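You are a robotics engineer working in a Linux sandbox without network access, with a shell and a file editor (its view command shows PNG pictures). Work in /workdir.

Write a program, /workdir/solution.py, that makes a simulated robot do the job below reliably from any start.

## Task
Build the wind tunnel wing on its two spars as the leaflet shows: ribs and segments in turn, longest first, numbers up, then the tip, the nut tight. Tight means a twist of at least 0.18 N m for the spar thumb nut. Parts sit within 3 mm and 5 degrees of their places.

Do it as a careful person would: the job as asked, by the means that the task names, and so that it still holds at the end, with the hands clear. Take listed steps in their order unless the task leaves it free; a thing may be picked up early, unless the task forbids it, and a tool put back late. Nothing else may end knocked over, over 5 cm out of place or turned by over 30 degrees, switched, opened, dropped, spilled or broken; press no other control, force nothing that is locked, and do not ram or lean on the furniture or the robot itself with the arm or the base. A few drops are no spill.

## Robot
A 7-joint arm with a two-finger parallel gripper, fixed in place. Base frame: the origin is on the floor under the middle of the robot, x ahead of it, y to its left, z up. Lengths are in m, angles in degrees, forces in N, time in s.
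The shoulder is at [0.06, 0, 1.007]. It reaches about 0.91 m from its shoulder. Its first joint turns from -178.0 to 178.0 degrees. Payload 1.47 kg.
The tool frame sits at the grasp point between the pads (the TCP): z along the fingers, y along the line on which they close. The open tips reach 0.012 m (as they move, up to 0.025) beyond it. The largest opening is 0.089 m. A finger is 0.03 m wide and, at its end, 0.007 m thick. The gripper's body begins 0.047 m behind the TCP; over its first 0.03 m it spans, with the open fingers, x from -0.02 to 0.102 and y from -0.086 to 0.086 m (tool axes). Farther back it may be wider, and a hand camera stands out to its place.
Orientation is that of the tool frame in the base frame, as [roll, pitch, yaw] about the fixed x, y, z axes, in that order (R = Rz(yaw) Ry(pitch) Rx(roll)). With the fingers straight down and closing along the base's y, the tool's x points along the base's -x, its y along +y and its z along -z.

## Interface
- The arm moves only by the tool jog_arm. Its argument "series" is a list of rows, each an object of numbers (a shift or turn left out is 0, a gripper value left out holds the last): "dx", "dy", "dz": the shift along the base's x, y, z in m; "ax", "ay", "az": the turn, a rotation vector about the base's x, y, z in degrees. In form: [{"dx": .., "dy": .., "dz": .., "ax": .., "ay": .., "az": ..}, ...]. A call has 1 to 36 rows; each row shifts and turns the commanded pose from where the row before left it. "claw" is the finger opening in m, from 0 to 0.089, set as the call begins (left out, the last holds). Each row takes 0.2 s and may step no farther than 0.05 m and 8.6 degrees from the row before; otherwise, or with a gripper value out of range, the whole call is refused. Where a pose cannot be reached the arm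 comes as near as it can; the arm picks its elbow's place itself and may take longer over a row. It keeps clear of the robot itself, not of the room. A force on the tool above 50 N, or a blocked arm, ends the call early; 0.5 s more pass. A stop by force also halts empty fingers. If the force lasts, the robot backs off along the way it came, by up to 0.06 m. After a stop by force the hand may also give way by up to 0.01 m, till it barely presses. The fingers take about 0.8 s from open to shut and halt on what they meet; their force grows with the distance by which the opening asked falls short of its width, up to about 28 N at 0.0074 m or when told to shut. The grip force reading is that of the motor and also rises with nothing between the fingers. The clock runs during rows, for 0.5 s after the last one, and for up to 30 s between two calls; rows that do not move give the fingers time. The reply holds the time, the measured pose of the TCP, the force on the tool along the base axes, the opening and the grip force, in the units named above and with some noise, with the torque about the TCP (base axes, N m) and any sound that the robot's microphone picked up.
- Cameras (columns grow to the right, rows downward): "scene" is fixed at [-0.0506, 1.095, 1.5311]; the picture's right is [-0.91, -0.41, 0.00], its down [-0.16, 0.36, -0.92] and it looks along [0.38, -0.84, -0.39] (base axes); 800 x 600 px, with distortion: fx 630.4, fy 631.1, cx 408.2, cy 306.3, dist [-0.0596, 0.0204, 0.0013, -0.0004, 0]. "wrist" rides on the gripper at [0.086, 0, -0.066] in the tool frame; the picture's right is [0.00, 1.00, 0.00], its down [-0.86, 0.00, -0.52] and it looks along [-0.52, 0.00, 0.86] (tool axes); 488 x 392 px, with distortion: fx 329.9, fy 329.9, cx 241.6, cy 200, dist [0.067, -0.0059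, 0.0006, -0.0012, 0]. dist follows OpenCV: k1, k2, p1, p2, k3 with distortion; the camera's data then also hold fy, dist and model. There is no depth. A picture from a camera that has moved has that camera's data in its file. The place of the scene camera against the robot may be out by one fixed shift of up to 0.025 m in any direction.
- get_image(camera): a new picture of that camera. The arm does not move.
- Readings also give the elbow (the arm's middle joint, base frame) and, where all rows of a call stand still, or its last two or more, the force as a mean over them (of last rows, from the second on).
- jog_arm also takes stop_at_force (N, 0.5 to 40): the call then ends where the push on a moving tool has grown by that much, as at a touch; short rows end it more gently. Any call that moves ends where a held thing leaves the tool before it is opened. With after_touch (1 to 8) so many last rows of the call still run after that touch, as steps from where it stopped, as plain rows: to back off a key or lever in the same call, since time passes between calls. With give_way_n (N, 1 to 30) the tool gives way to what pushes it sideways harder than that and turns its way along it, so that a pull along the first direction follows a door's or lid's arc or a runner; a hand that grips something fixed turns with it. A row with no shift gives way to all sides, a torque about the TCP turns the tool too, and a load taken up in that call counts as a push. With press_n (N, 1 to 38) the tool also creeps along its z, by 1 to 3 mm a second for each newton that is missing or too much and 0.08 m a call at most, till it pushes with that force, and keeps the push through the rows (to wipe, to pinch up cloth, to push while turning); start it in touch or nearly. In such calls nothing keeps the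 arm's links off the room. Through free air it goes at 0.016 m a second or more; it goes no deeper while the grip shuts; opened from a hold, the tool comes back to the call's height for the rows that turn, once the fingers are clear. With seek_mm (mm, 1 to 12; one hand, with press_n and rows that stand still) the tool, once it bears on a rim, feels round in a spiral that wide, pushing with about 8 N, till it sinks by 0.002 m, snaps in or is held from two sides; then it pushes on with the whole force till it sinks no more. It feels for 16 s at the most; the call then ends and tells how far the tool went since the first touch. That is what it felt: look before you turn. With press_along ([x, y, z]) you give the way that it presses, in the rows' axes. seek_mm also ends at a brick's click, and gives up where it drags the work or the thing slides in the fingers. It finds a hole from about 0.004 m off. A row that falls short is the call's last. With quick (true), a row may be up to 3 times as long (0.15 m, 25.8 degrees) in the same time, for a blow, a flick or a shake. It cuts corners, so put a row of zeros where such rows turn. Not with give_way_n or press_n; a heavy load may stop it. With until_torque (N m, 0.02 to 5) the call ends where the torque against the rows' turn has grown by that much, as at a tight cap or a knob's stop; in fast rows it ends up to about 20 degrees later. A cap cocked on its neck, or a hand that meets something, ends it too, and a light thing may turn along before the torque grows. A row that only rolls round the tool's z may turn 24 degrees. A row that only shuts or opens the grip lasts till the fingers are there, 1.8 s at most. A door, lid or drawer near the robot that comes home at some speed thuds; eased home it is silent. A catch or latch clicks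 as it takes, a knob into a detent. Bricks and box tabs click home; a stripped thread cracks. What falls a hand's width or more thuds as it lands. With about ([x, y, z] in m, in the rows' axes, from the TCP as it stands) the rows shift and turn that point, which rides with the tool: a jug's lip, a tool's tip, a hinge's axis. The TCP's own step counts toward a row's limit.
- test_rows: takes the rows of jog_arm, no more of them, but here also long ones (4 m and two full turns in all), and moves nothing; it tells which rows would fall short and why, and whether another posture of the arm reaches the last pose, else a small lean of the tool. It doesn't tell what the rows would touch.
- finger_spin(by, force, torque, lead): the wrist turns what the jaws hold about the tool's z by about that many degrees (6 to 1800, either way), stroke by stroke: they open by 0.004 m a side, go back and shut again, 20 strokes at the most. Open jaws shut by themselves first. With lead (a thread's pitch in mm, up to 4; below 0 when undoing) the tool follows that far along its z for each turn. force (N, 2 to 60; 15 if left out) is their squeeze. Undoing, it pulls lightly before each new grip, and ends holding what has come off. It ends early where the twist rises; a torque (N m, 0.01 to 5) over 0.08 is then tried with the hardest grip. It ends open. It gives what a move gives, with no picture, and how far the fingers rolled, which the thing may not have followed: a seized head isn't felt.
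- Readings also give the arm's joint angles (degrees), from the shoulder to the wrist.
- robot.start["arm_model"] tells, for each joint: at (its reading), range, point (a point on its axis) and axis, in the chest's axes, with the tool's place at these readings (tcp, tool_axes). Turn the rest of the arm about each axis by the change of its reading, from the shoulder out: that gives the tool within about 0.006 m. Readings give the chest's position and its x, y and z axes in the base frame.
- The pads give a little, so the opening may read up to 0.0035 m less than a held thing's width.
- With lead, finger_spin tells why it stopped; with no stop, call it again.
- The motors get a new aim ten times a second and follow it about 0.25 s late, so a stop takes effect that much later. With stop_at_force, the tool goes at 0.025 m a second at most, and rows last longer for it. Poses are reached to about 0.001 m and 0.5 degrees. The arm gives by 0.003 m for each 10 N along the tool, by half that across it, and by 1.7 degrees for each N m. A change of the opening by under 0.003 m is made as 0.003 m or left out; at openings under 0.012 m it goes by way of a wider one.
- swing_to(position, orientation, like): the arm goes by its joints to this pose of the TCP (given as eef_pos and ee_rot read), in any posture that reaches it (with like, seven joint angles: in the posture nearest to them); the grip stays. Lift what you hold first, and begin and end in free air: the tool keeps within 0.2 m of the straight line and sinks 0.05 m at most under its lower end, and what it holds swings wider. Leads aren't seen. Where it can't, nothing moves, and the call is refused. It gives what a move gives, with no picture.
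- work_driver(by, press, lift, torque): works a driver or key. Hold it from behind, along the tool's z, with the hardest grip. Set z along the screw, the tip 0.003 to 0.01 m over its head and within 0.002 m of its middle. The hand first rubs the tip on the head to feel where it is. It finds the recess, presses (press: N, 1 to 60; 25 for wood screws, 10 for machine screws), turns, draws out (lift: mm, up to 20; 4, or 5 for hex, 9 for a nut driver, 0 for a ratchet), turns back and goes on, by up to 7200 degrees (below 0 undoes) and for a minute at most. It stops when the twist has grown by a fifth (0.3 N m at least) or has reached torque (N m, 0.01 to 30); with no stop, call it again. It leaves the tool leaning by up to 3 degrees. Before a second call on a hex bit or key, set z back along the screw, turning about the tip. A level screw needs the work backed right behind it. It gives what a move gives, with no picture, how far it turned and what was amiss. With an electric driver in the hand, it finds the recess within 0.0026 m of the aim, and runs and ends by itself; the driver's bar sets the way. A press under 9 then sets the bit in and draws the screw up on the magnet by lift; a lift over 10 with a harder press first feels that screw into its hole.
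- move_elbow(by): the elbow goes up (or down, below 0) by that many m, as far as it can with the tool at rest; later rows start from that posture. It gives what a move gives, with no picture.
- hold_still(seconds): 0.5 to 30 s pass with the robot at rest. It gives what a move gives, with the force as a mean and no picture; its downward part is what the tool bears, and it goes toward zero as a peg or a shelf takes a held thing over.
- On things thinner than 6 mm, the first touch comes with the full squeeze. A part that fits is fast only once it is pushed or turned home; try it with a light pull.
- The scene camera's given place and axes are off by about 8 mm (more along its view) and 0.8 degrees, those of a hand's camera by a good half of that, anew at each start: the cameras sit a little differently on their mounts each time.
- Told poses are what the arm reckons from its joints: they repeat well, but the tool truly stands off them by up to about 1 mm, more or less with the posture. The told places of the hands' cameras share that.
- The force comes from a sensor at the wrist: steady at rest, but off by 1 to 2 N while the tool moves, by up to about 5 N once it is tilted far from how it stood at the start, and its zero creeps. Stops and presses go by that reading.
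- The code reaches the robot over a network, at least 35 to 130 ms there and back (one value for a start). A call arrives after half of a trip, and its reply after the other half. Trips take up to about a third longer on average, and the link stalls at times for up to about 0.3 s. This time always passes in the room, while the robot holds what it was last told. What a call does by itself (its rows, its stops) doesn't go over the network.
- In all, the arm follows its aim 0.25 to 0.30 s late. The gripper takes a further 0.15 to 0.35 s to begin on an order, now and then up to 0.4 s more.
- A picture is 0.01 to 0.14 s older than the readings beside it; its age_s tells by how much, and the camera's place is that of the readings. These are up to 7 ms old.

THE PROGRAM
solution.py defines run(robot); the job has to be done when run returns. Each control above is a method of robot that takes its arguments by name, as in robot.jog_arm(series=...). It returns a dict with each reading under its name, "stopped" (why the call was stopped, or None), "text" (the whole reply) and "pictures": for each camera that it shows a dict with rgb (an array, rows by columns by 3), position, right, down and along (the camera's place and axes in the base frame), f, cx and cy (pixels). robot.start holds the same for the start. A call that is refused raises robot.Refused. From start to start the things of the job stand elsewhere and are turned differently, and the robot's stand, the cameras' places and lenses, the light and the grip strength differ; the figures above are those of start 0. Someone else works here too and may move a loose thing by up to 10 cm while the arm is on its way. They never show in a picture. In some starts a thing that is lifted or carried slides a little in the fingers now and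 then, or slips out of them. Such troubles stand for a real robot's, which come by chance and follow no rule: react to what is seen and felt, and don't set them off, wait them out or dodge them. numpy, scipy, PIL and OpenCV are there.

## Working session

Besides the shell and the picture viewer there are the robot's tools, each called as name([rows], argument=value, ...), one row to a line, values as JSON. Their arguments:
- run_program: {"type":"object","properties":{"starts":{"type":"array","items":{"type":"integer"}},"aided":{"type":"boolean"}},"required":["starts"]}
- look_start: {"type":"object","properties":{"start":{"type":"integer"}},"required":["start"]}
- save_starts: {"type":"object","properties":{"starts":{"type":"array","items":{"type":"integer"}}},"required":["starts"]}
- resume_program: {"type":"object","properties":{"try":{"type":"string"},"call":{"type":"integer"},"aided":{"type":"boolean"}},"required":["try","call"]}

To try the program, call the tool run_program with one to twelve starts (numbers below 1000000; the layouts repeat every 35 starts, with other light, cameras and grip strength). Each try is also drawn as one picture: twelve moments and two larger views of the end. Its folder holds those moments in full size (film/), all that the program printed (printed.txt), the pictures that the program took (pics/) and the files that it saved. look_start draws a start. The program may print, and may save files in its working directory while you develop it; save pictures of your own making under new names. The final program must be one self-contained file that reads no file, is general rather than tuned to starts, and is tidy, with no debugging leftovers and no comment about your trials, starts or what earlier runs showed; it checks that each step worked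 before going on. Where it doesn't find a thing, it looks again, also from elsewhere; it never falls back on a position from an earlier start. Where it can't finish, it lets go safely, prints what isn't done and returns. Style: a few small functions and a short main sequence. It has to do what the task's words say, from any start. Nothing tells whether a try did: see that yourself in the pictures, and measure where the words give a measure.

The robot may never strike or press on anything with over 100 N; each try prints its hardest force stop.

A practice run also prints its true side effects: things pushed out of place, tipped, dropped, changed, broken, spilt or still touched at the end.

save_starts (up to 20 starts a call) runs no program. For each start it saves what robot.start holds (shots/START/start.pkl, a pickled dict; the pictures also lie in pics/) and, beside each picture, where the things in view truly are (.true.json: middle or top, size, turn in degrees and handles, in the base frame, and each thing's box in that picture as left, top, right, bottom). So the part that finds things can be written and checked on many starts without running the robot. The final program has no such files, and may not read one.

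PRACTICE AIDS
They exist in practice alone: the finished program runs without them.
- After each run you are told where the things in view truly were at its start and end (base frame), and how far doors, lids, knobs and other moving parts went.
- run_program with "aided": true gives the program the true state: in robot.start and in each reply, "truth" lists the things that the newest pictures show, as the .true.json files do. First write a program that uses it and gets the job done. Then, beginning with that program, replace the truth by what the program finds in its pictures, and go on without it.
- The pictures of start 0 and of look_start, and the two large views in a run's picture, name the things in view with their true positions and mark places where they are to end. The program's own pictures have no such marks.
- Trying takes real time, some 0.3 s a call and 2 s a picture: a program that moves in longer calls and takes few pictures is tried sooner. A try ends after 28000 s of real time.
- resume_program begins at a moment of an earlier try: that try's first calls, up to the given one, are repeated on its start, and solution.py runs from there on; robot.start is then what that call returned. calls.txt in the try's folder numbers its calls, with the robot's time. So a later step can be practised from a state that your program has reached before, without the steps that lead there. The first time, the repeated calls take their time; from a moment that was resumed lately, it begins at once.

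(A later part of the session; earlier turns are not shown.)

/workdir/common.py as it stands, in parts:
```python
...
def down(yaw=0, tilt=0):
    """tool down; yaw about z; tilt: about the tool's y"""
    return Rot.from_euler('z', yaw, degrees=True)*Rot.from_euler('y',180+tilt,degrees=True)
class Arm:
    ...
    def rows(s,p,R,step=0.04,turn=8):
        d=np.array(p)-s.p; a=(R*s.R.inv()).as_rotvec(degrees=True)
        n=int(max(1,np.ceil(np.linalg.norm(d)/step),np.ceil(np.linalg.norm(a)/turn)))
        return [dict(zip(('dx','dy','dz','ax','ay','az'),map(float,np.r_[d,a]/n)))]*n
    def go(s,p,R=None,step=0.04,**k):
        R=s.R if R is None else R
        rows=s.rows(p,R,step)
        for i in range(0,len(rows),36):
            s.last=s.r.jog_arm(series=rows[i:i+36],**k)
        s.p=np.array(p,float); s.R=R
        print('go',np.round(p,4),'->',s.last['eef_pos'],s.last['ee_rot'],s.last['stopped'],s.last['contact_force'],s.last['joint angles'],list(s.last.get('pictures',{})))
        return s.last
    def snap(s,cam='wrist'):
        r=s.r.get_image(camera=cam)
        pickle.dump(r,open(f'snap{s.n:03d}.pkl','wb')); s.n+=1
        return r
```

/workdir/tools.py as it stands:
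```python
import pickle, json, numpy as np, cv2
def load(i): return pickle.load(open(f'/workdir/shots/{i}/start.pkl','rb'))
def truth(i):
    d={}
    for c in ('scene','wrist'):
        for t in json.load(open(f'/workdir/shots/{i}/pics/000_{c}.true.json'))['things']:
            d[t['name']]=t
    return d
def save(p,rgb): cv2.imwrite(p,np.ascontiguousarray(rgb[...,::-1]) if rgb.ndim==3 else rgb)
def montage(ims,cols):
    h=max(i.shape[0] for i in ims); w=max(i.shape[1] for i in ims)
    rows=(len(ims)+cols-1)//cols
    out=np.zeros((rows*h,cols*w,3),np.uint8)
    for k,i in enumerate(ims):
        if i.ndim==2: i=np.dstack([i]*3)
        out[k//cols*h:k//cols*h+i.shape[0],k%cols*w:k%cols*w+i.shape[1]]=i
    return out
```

View /workdir/tmp/m1.png

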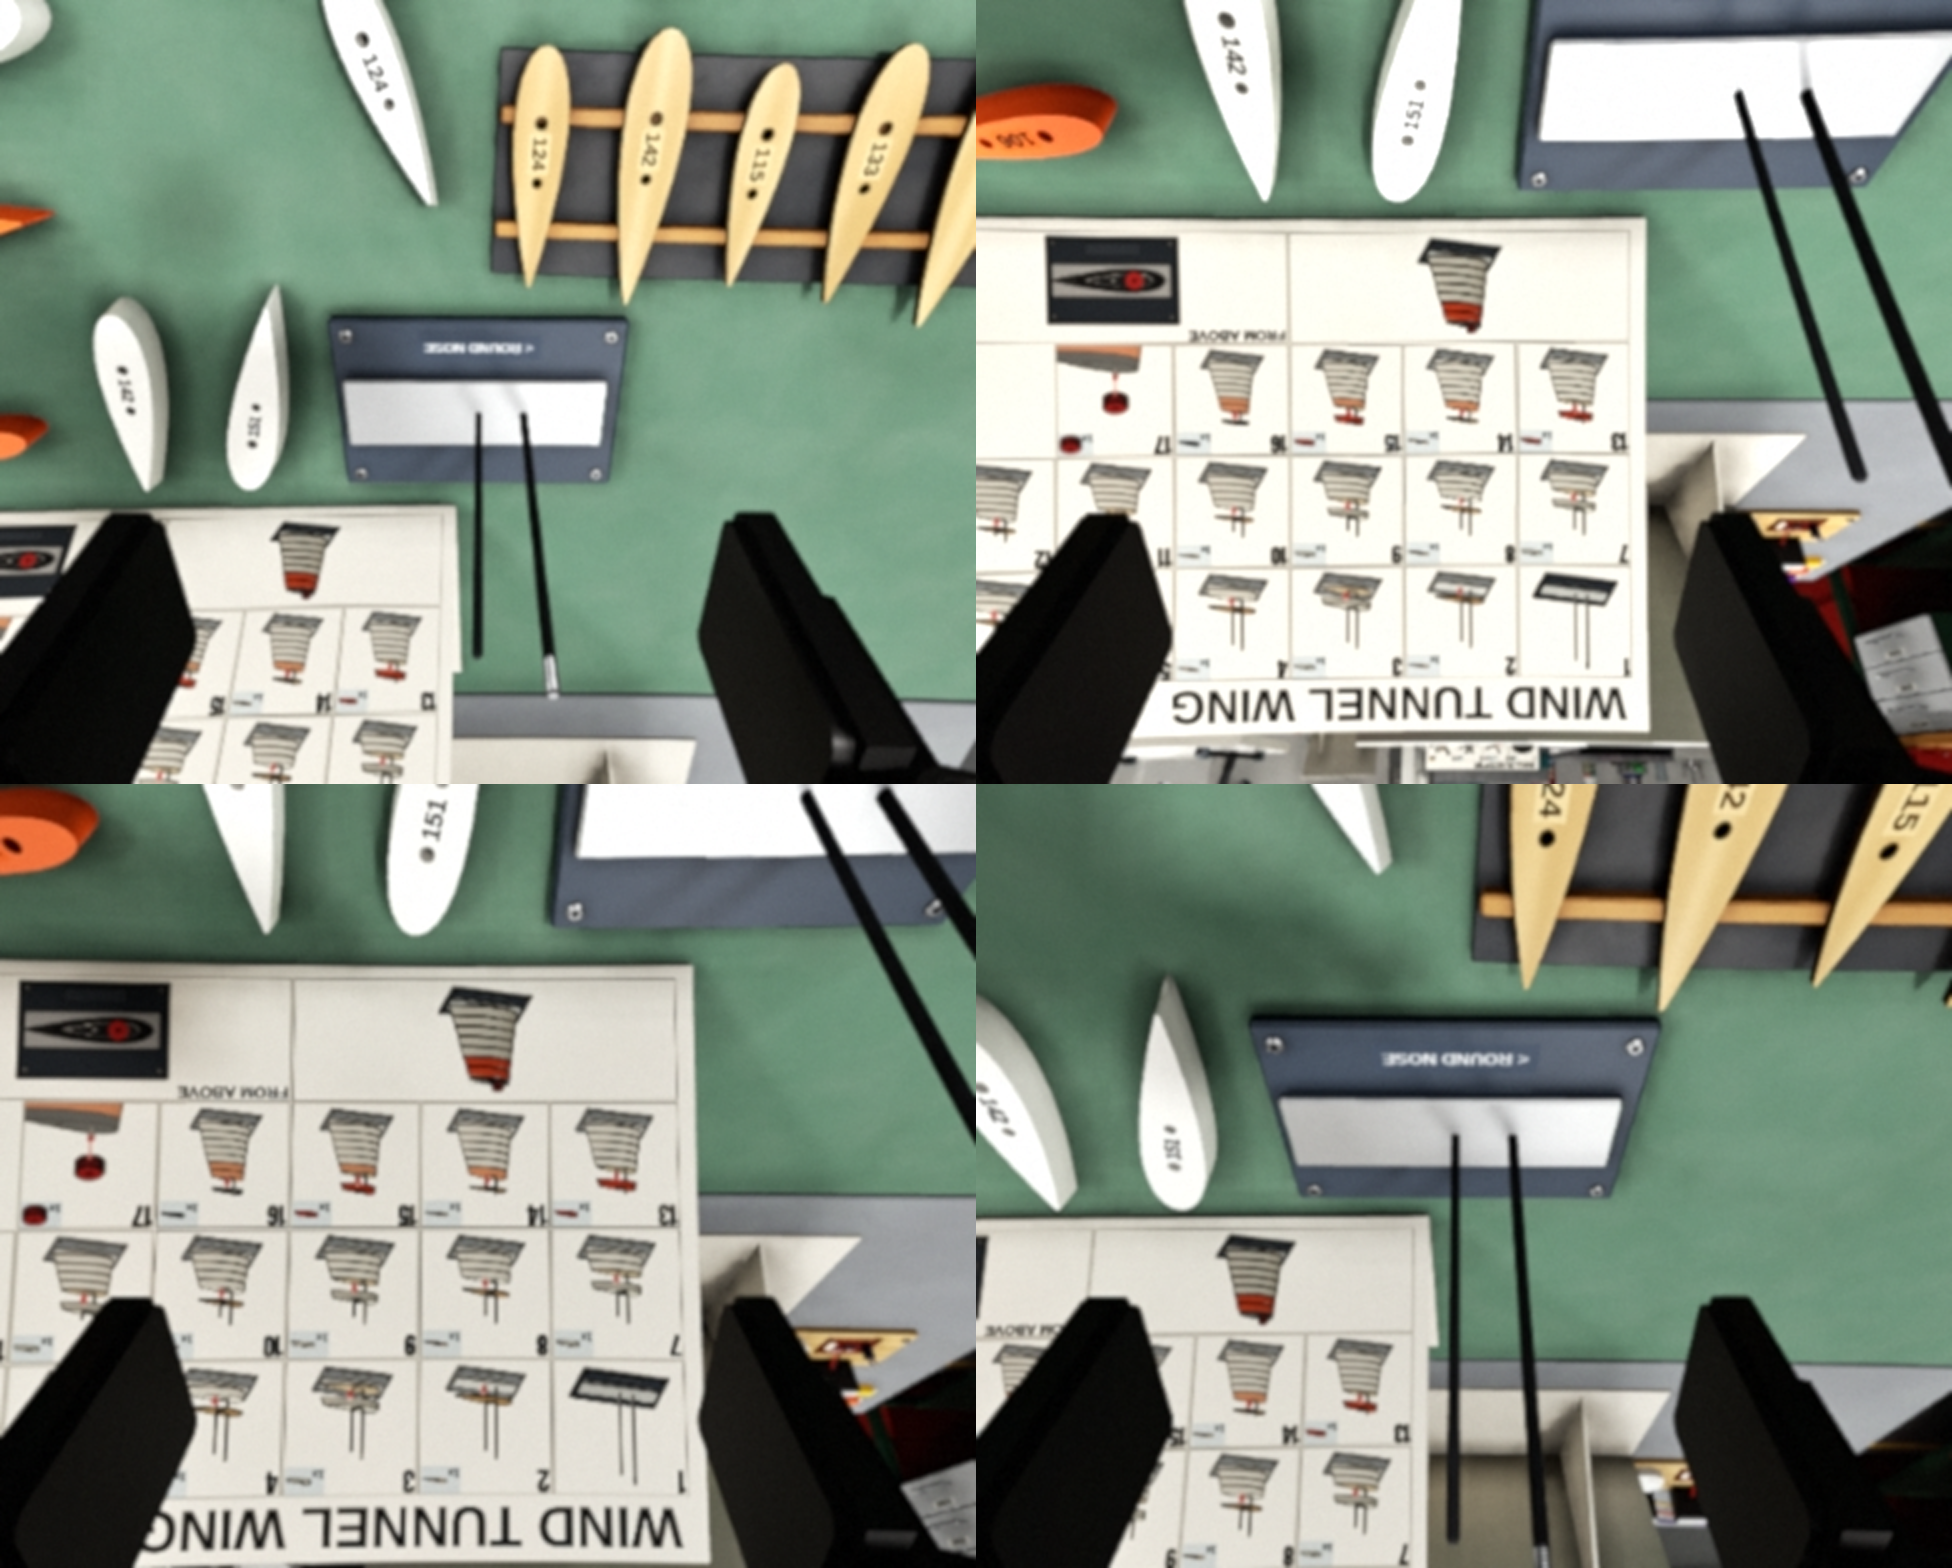

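View /workdir/tmp/m2.png

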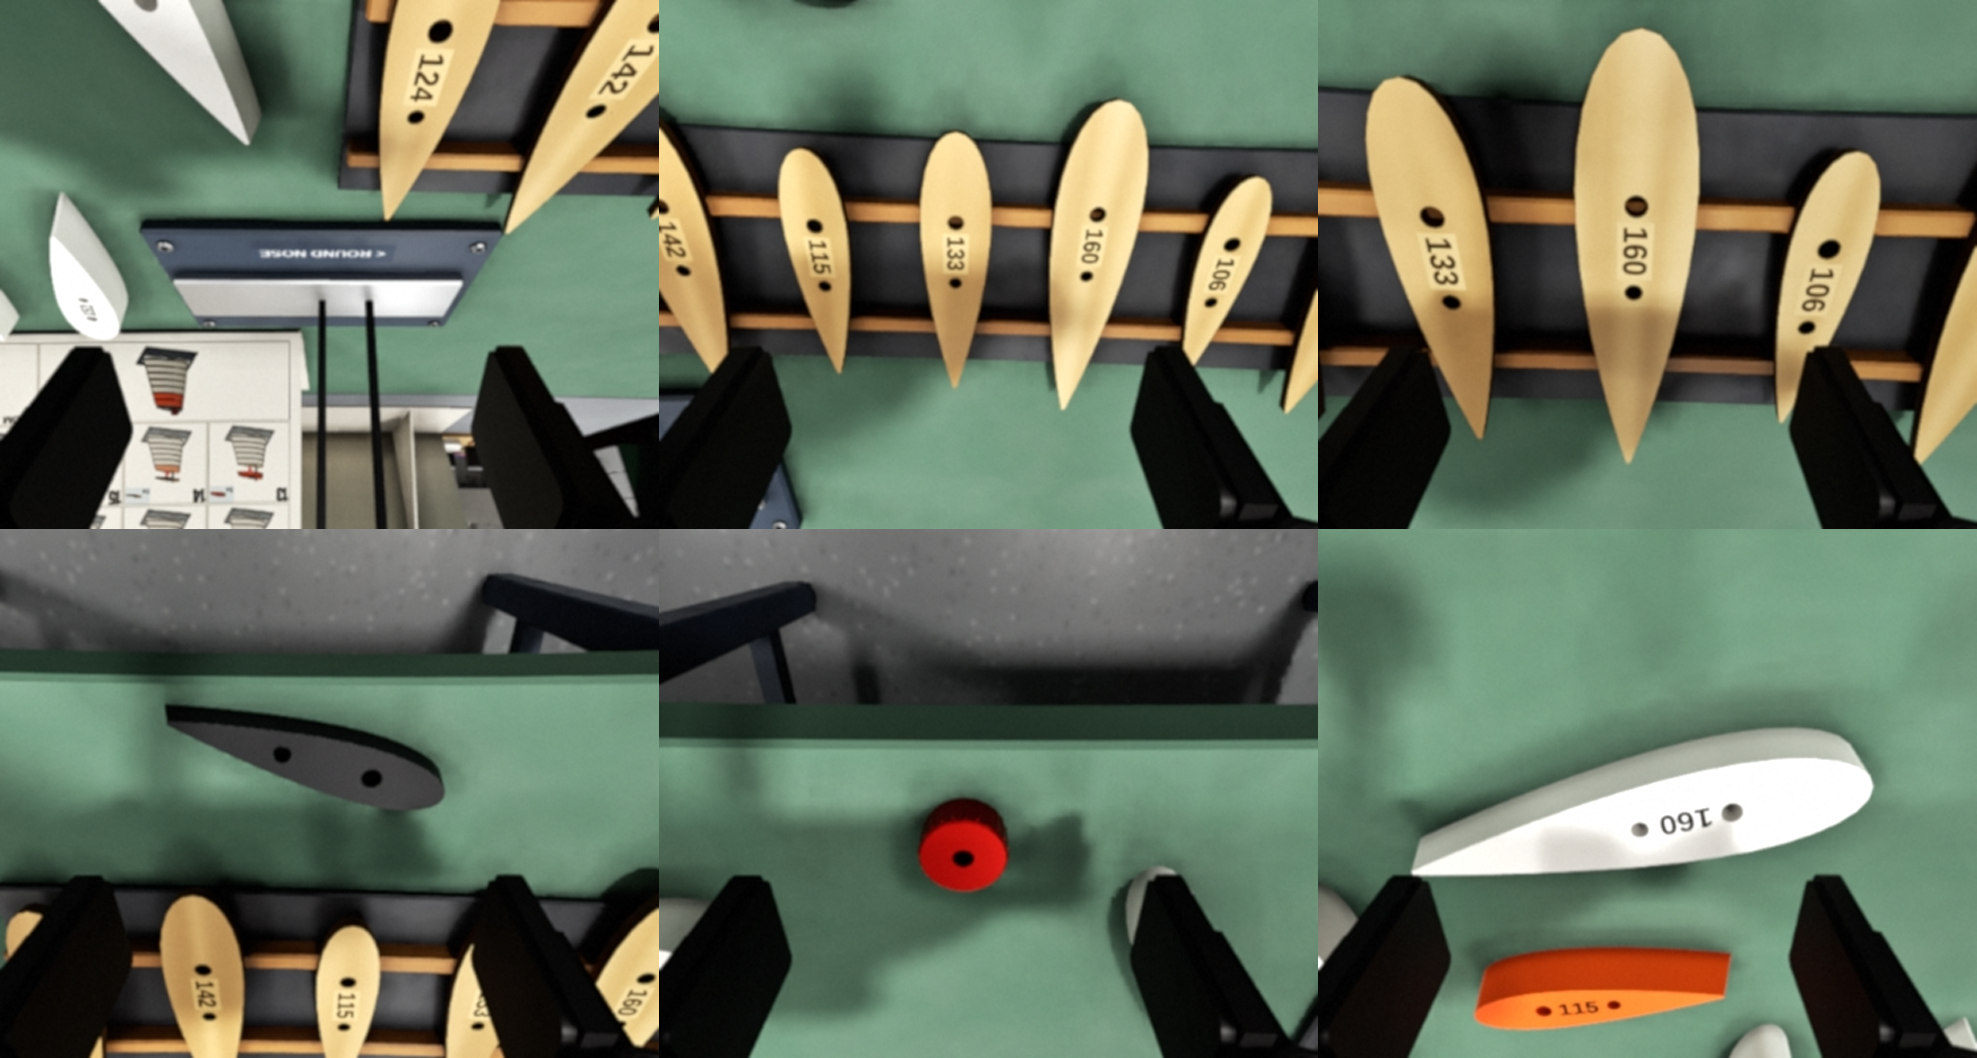

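```bash
cd /workdir; cat >> tools.py <<'E'
def cam_of(run,n):
    p=json.load(open(f'/workdir/runs/{run}/pics/{n}.json'))
    p={k:(np.array(v) if isinstance(v,list) else v) for k,v in p.items()}
    p['rgb']=cv2.imread(f'/workdir/runs/{run}/pics/{n}.png')[...,::-1].copy()
    return p
def KD(p): return np.array([[p['f'],0,p['cx']],[0,p['fy'],p['cy']],[0,0,1.]]),np.array(p['dist'],float)
def RC(p): return np.array([p['right'],p['down'],p['along']]).T
def ray(p,uv):
    K,D=KD(p); n=cv2.undistortPoints(np.array(uv,float).reshape(-1,1,2),K,D).reshape(-1,2)
    d=np.c_[n,np.ones(len(n))]@RC(p).T
    return d/np.linalg.norm(d,axis=1)[:,None]
def onz(p,uv,z):
    d=ray(p,uv); return p['position']+d*((z-p['position'][2])/d[:,2])[:,None]
def proj(p,X):
    K,D=KD(p); Xc=(np.array(X,float).reshape(-1,3)-p['position'])@RC(p)
    return cv2.projectPoints(Xc,np.zeros(3),np.zeros(3),K,D)[0].reshape(-1,2)
def tri(ps,uvs):
    A=np.zeros((3,3));b=np.zeros(3)
    for p,uv in zip(ps,uvs):
        d=ray(p,uv)[0];M=np.eye(3)-np.outer(d,d);A+=M;b+=M@p['position']
    X=np.linalg.solve(A,b)
    return X,[np.round(proj(p,X)[0]-uv,1) for p,uv in zip(ps,uvs)]
def ortho(p,c,z,yaw,w,h,res):
    u,v=np.meshgrid((np.arange(w)-w/2+.5)*res,-(np.arange(h)-h/2+.5)*res)
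    cs,sn=np.cos(np.radians(yaw)),np.sin(np.radians(yaw))
    X=np.stack([c[0]+cs*u-sn*v,c[1]+sn*u+cs*v,0*u+z],-1)
    m=proj(p,X).reshape(h,w,2).astype(np.float32)
    return cv2.remap(p['rgb'],m[...,0],m[...,1],cv2.INTER_CUBIC)
E
python3 -c "
from tools import *
np.set_printoptions(precision=4,suppress=True)
r='004_start0'
a=cam_of(r,'002_wrist');b=cam_of(r,'004_wrist');c=cam_of(r,'009_wrist');e=cam_of(r,'011_wrist');s=cam_of(r,'024_scene')
h=lambda x,y:np.array([x/2-.25,y/2-.25])
print('rear foot',tri([a,b,c],[h(478,412),h(1739-976,92),h(1455-976,1135-784)]))
print('front foot',tri([a,b,c],[h(523,413),h(1806-976,91),h(1513-976,1136-784)]))
print('rear top',tri([a,b,c],[h(478,656),h(1859-976,476),h(1453-976,1541-784)]))
print('front silver',tri([a,c],[h(549,656),h(1540-976,1546-784)]))
X=tri([a,b,c],[h(523,413),h(1806-976,91),h(1513-976,1136-784)])[0]
for z in (.94,.95,.96,.97): print(z,proj(a,[X[0],X[1],z])*2)
p=cam_of(r,'016_wrist')
o=ortho(p,(0.607,0.303),0.749,-2,1800,500,0.0001)
o2=ortho(cam_of(r,'023_wrist'),(0.543,-0.254),0.751,-77,1800,500,0.0001)
o3=ortho(cam_of(r,'018_wrist'),(0.479,0.17),0.742,-107,1800,500,0.0001)
save('tmp/m1.png',montage([o,o2,o3],1))
save('tmp/m2.png',cv2.resize(s['rgb'][60:460,200:700],None,fx=3,fy=3,interpolation=cv2.INTER_CUBIC))
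"
```

```text
rear foot (array([0.7488, 0.0268, 0.746 ]), [array([0.1, 0.8]), array([ 0.4, -1.5]), array([-0.1,  0.1])])
front foot (array([0.75  , 0.057 , 0.7453]), [array([0.2, 0.8]), array([ 0.6, -1.2]), array([-0.4, -0.1])])
rear top (array([0.7512, 0.0278, 0.9327]), [array([-0.3,  0.1]), array([0.5, 0.6]), array([ 0.2, -0.8])])
front silver (array([0.7478, 0.0572, 0.9352]), [array([-0.4,  0. ]), array([ 0.6, -0. ])])
0.94 [[547.8412 669.2554]]
0.95 [[550.044  691.5336]]
0.96 [[552.4098 715.4281]]
0.97 [[554.958 741.13 ]]
```

View /workdir/tmp/m1.png

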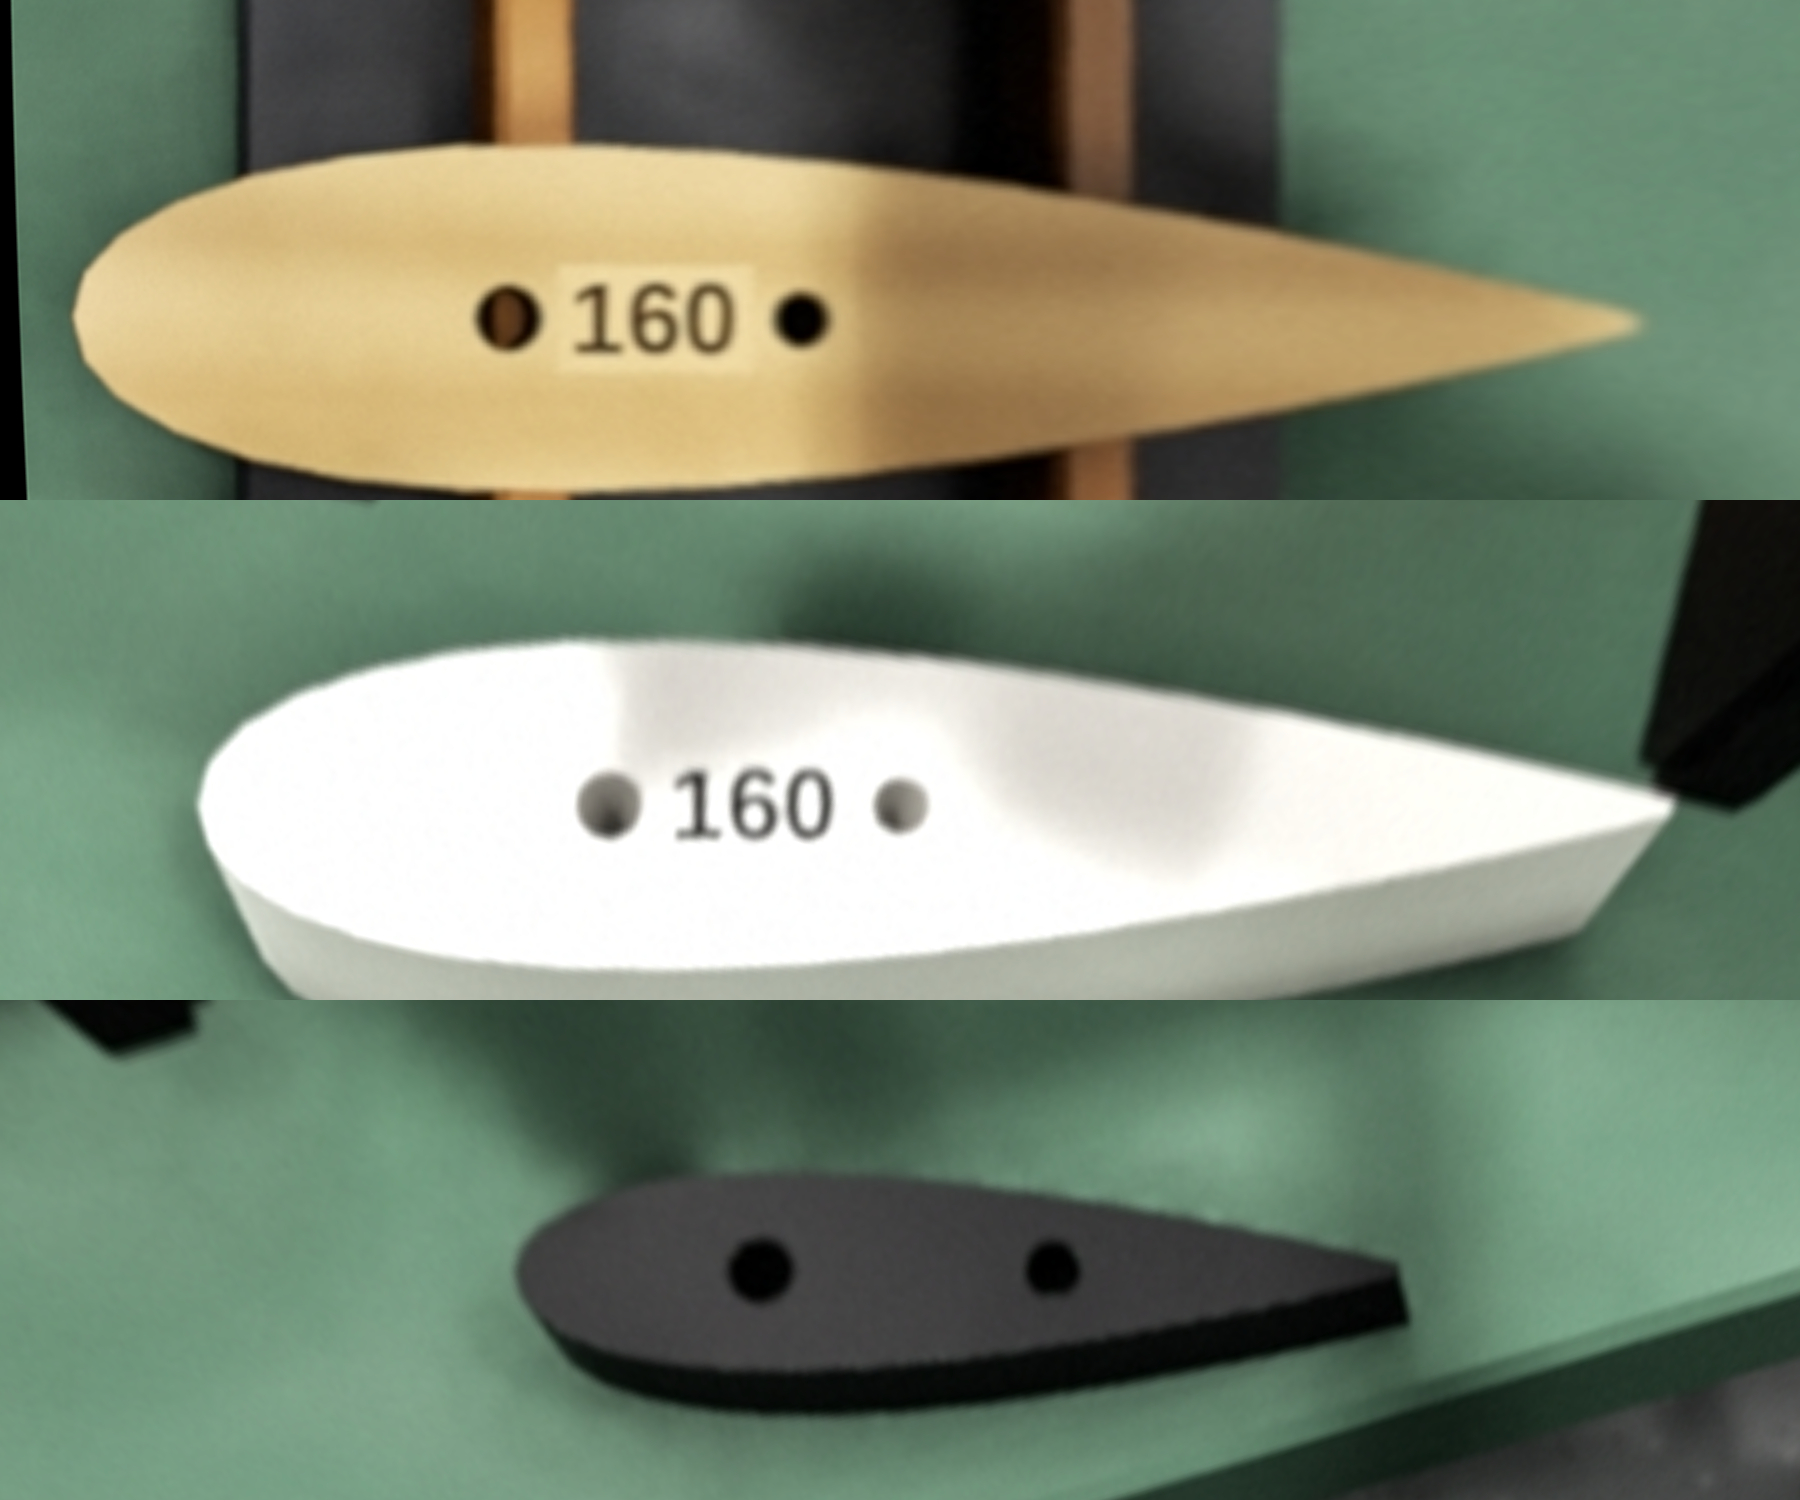

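View /workdir/tmp/m2.png

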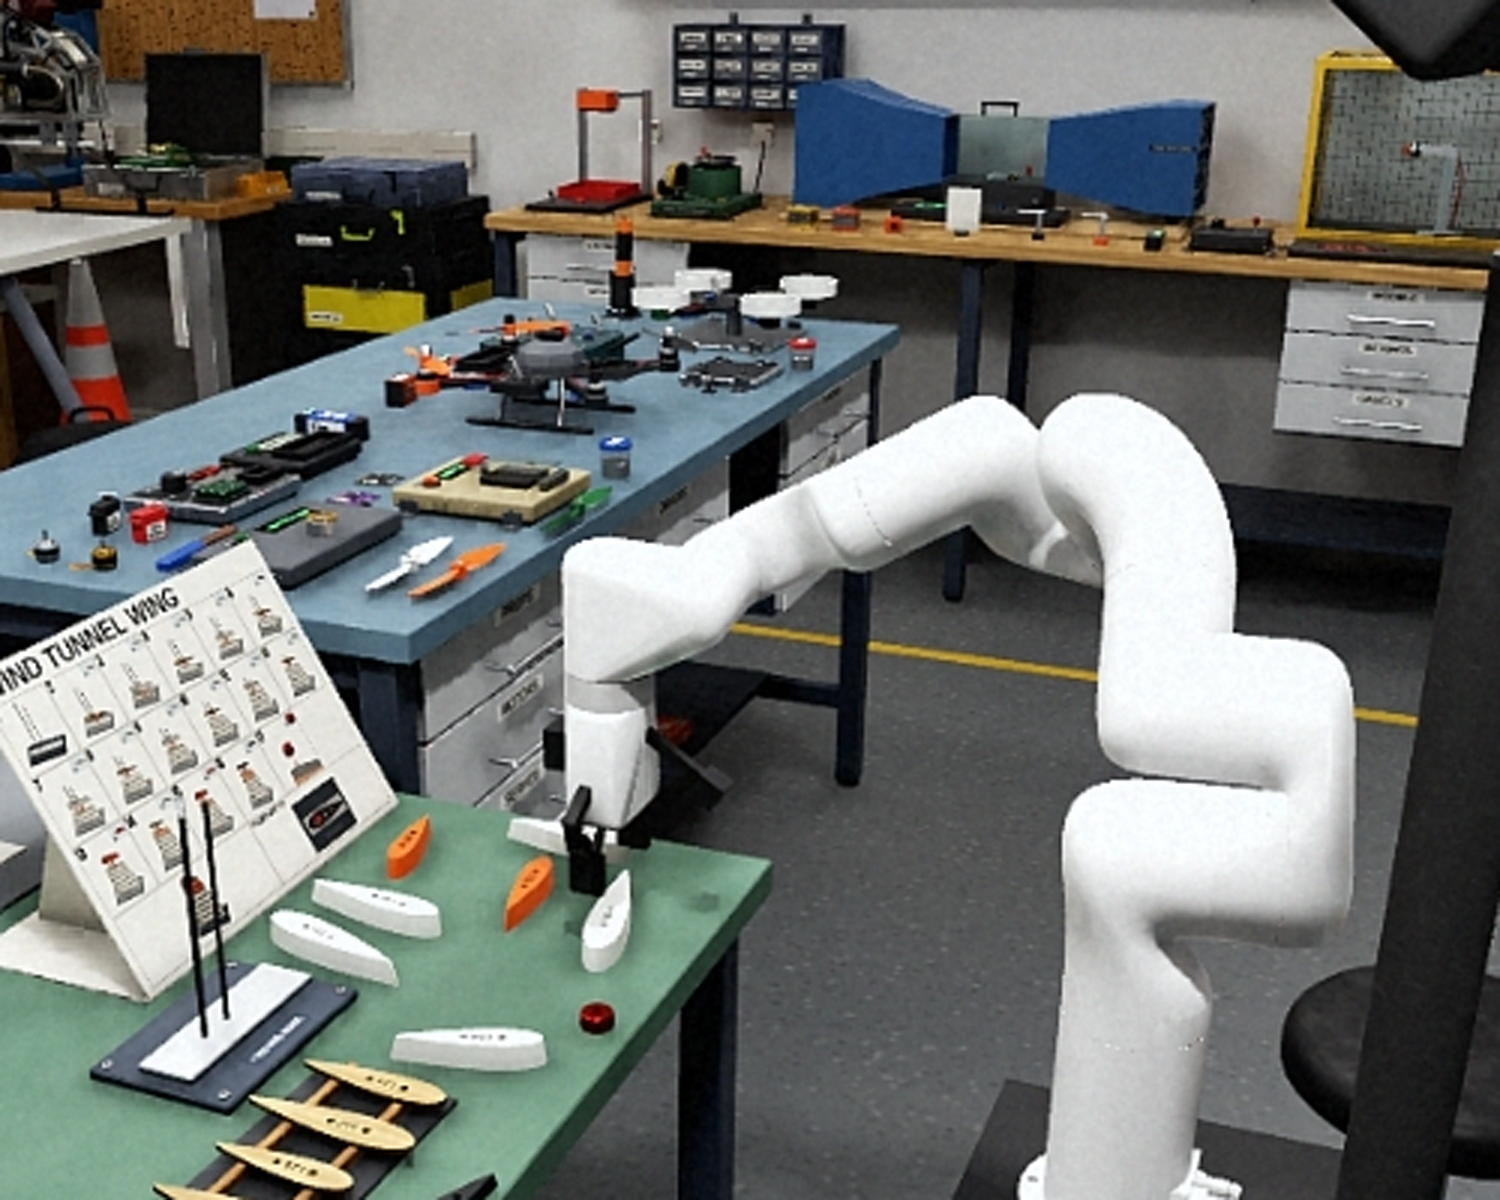

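```bash
cd /workdir; cat > tmp/lay.py <<'E'
import sys; sys.path.insert(0,'/workdir')
from tools import *
ims=[]
for i in range(35):
    s=load(i);t=truth(i)
    res=0.0028
    W,H=480,250
    o=ortho(s['pictures']['wrist'],(0.66,-0.05),0.742,-90,W,H,res)
    o2=ortho(s['pictures']['scene'],(0.66,-0.05),0.742,-90,W,H,res)
    w=dict(s['pictures']['wrist']); w['rgb']=np.full_like(w['rgb'],255); w['rgb'][255:,:110]=0; w['rgb'][255:,345:]=0
    m=ortho(w,(0.66,-0.05),0.742,-90,W,H,res)
    o=np.where(m>250,o,o2).copy()
    px=lambda x,y:(int(W/2-(y+0.05)/res),int(H/2-(x-0.66)/res))
    cv2.circle(o,px(0.06,0),int(0.725/res),(255,255,0),1)
    for n,v in t.items():
        if 'rib' in n: continue
        c=np.array(v['centre'][:2]);d=np.array([np.cos(np.radians(v['yaw'])),np.sin(np.radians(v['yaw']))])*v['size'][0]/2
        cv2.line(o,px(*(c-d)),px(*(c+d)),(255,0,255),1);cv2.circle(o,px(*(c-d)),3,(0,0,255),-1)
    cv2.putText(o,str(i),(5,20),0,0.7,(255,255,0),2)
    ims.append(o)
save('tmp/m1.png',montage(ims[:20],4));save('tmp/m2.png',montage(ims[20:],4))
E
python3 tmp/lay.py
```

```text
(no output)
```

View /workdir/tmp/m1.png

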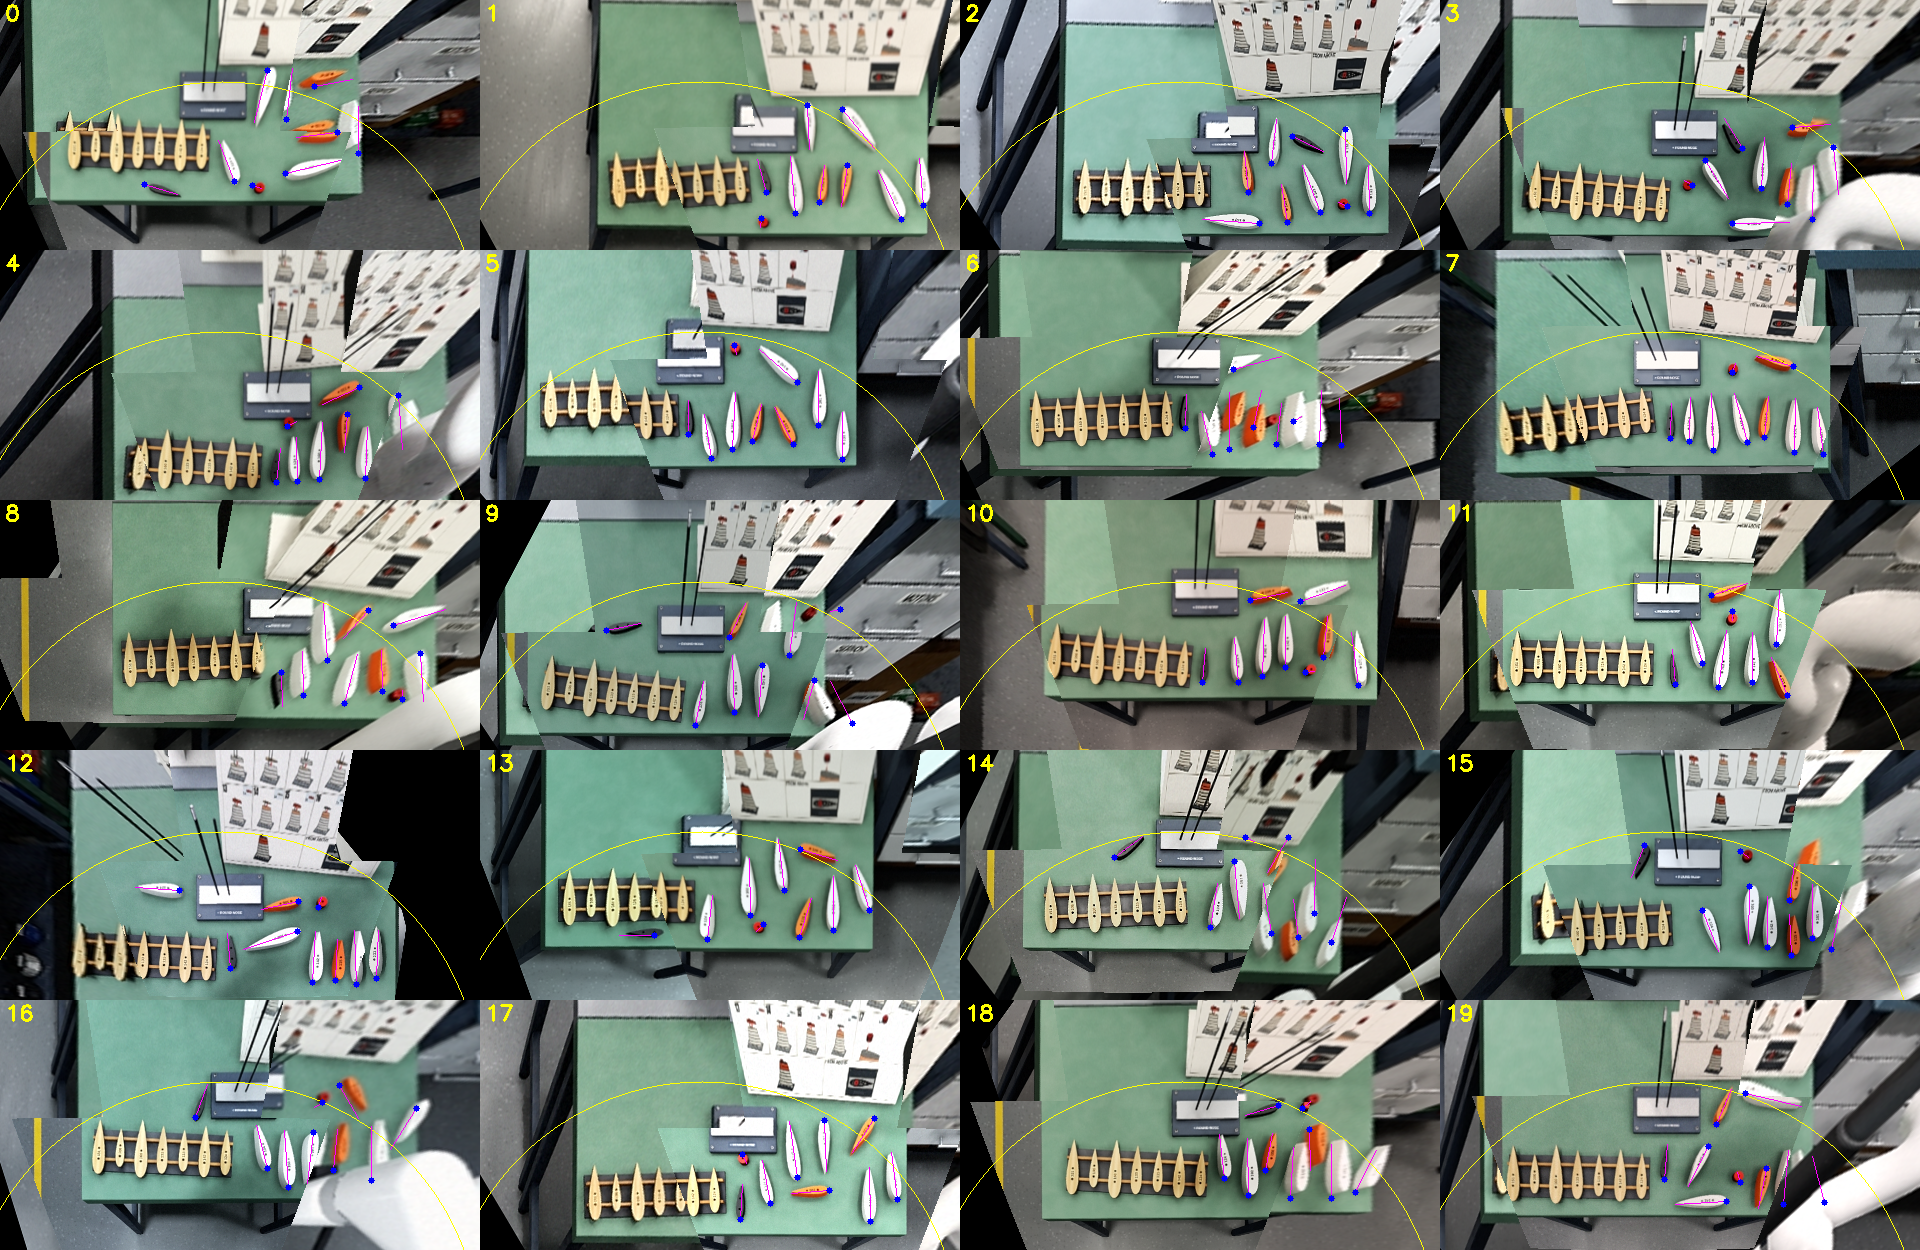

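View /workdir/tmp/m2.png

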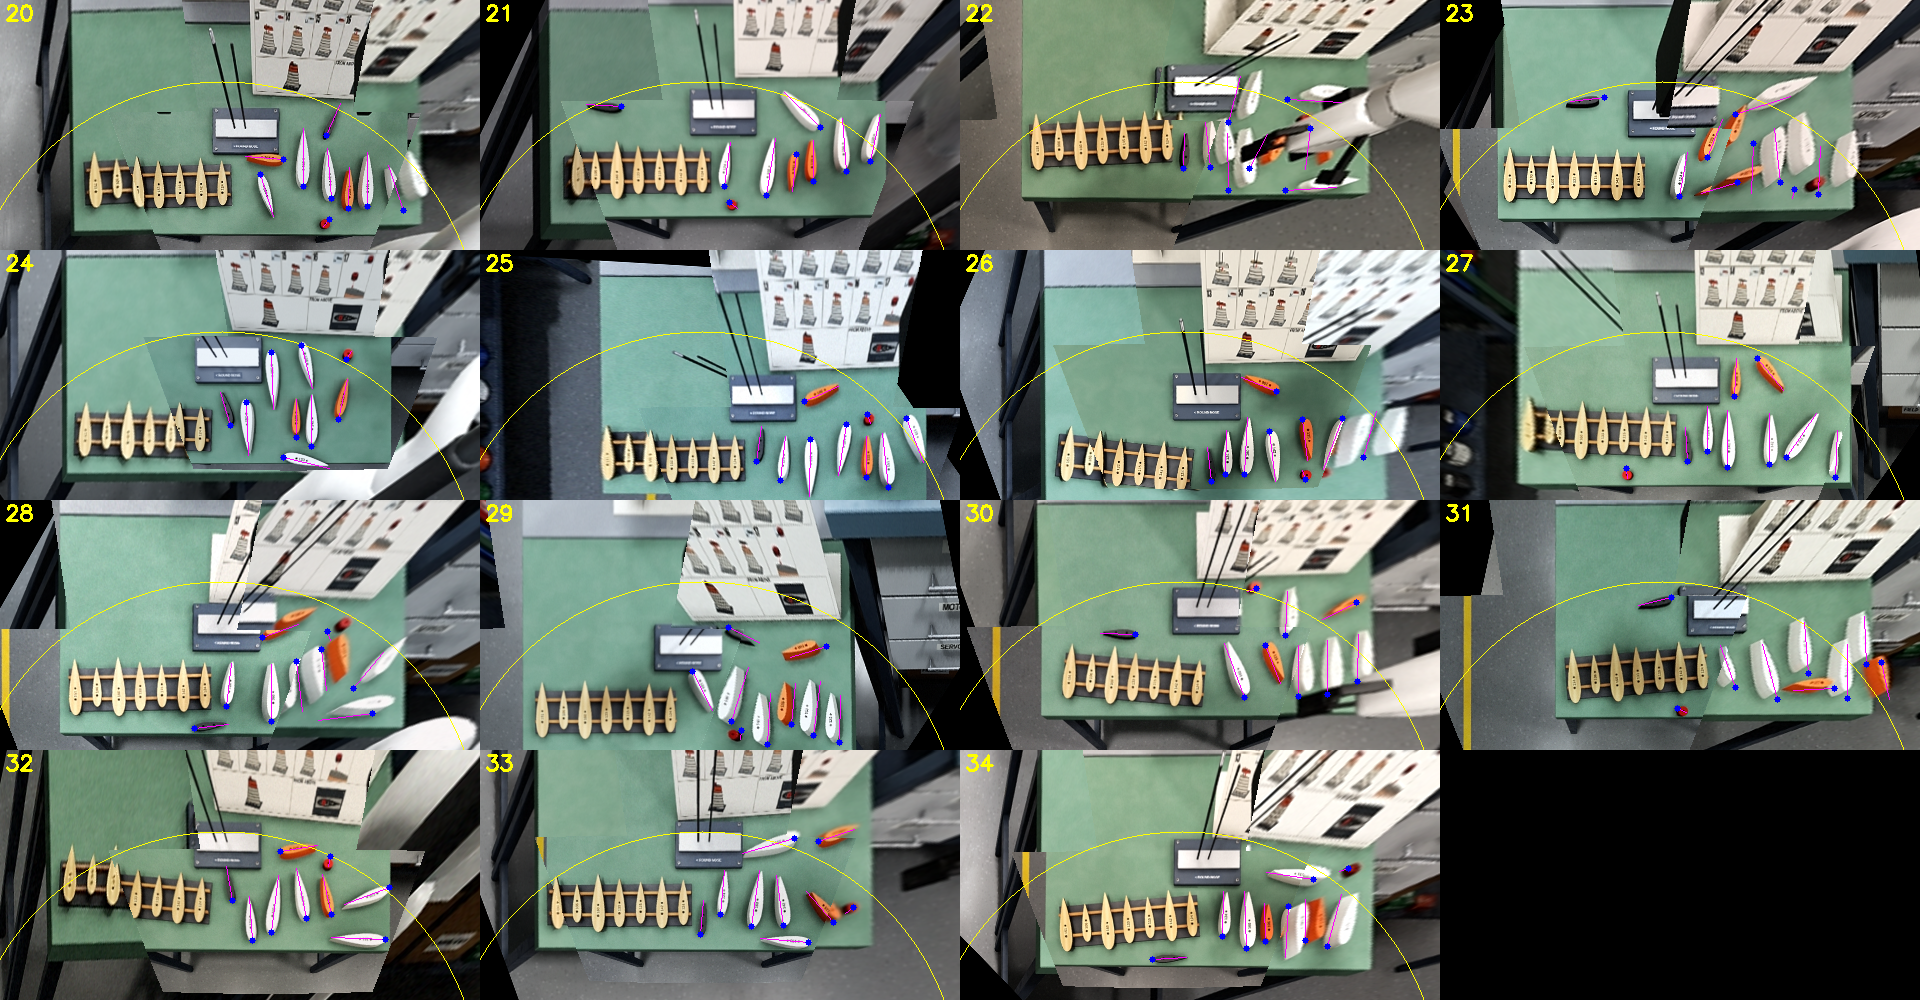

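```bash
cd /workdir; cat common.py > solution.py; cat >> solution.py <<'E'
def run(robot):
    a=Arm(robot)
    # side views of gripper
    a.go([0.30,0.45,1.2],down(0))
    a.go([0.2,0.55,1.22],down(24),claw=0.033); a.snap('scene')
    a.go([0.2,0.55,1.22],down(24-90)); a.snap('scene')
    a.go([0.45,0.3,1.0],down(0))
    for op in (0.089,0.06,0.05,0.04,0.03,0.02,0.0):
        a.go([0.50,0.32,0.765],down(0),claw=op)
        r=robot.jog_arm(series=[{}]*4)
        z0=r['eef_pos'][2]
        r=robot.jog_arm(series=[{'dz':-0.001}]*30,stop_at_force=2)
        r2=robot.hold_still(seconds=0.5)
        print(op,r['text'].split('\n')[0:2],r['stopped'],r2['eef_pos'],r2['contact_force'],r2['opening'])
        a.p=np.array(r2['eef_pos'])
        a.go([0.50,0.32,0.765])
    a.go([0.6,0.2,1.05],down(90),claw=0.03)
    for x in (0.70,0.73,0.74,0.75,0.76,0.78):
        print(robot.test_rows(series=a.rows([x,0.2,0.975],down(90))))
        a.go([x,0.2,0.975],down(90))
        p=np.array(a.last['eef_pos']); print('r',np.hypot(p[0]-0.06,p[1]))
E
```

```text
(no output)
```

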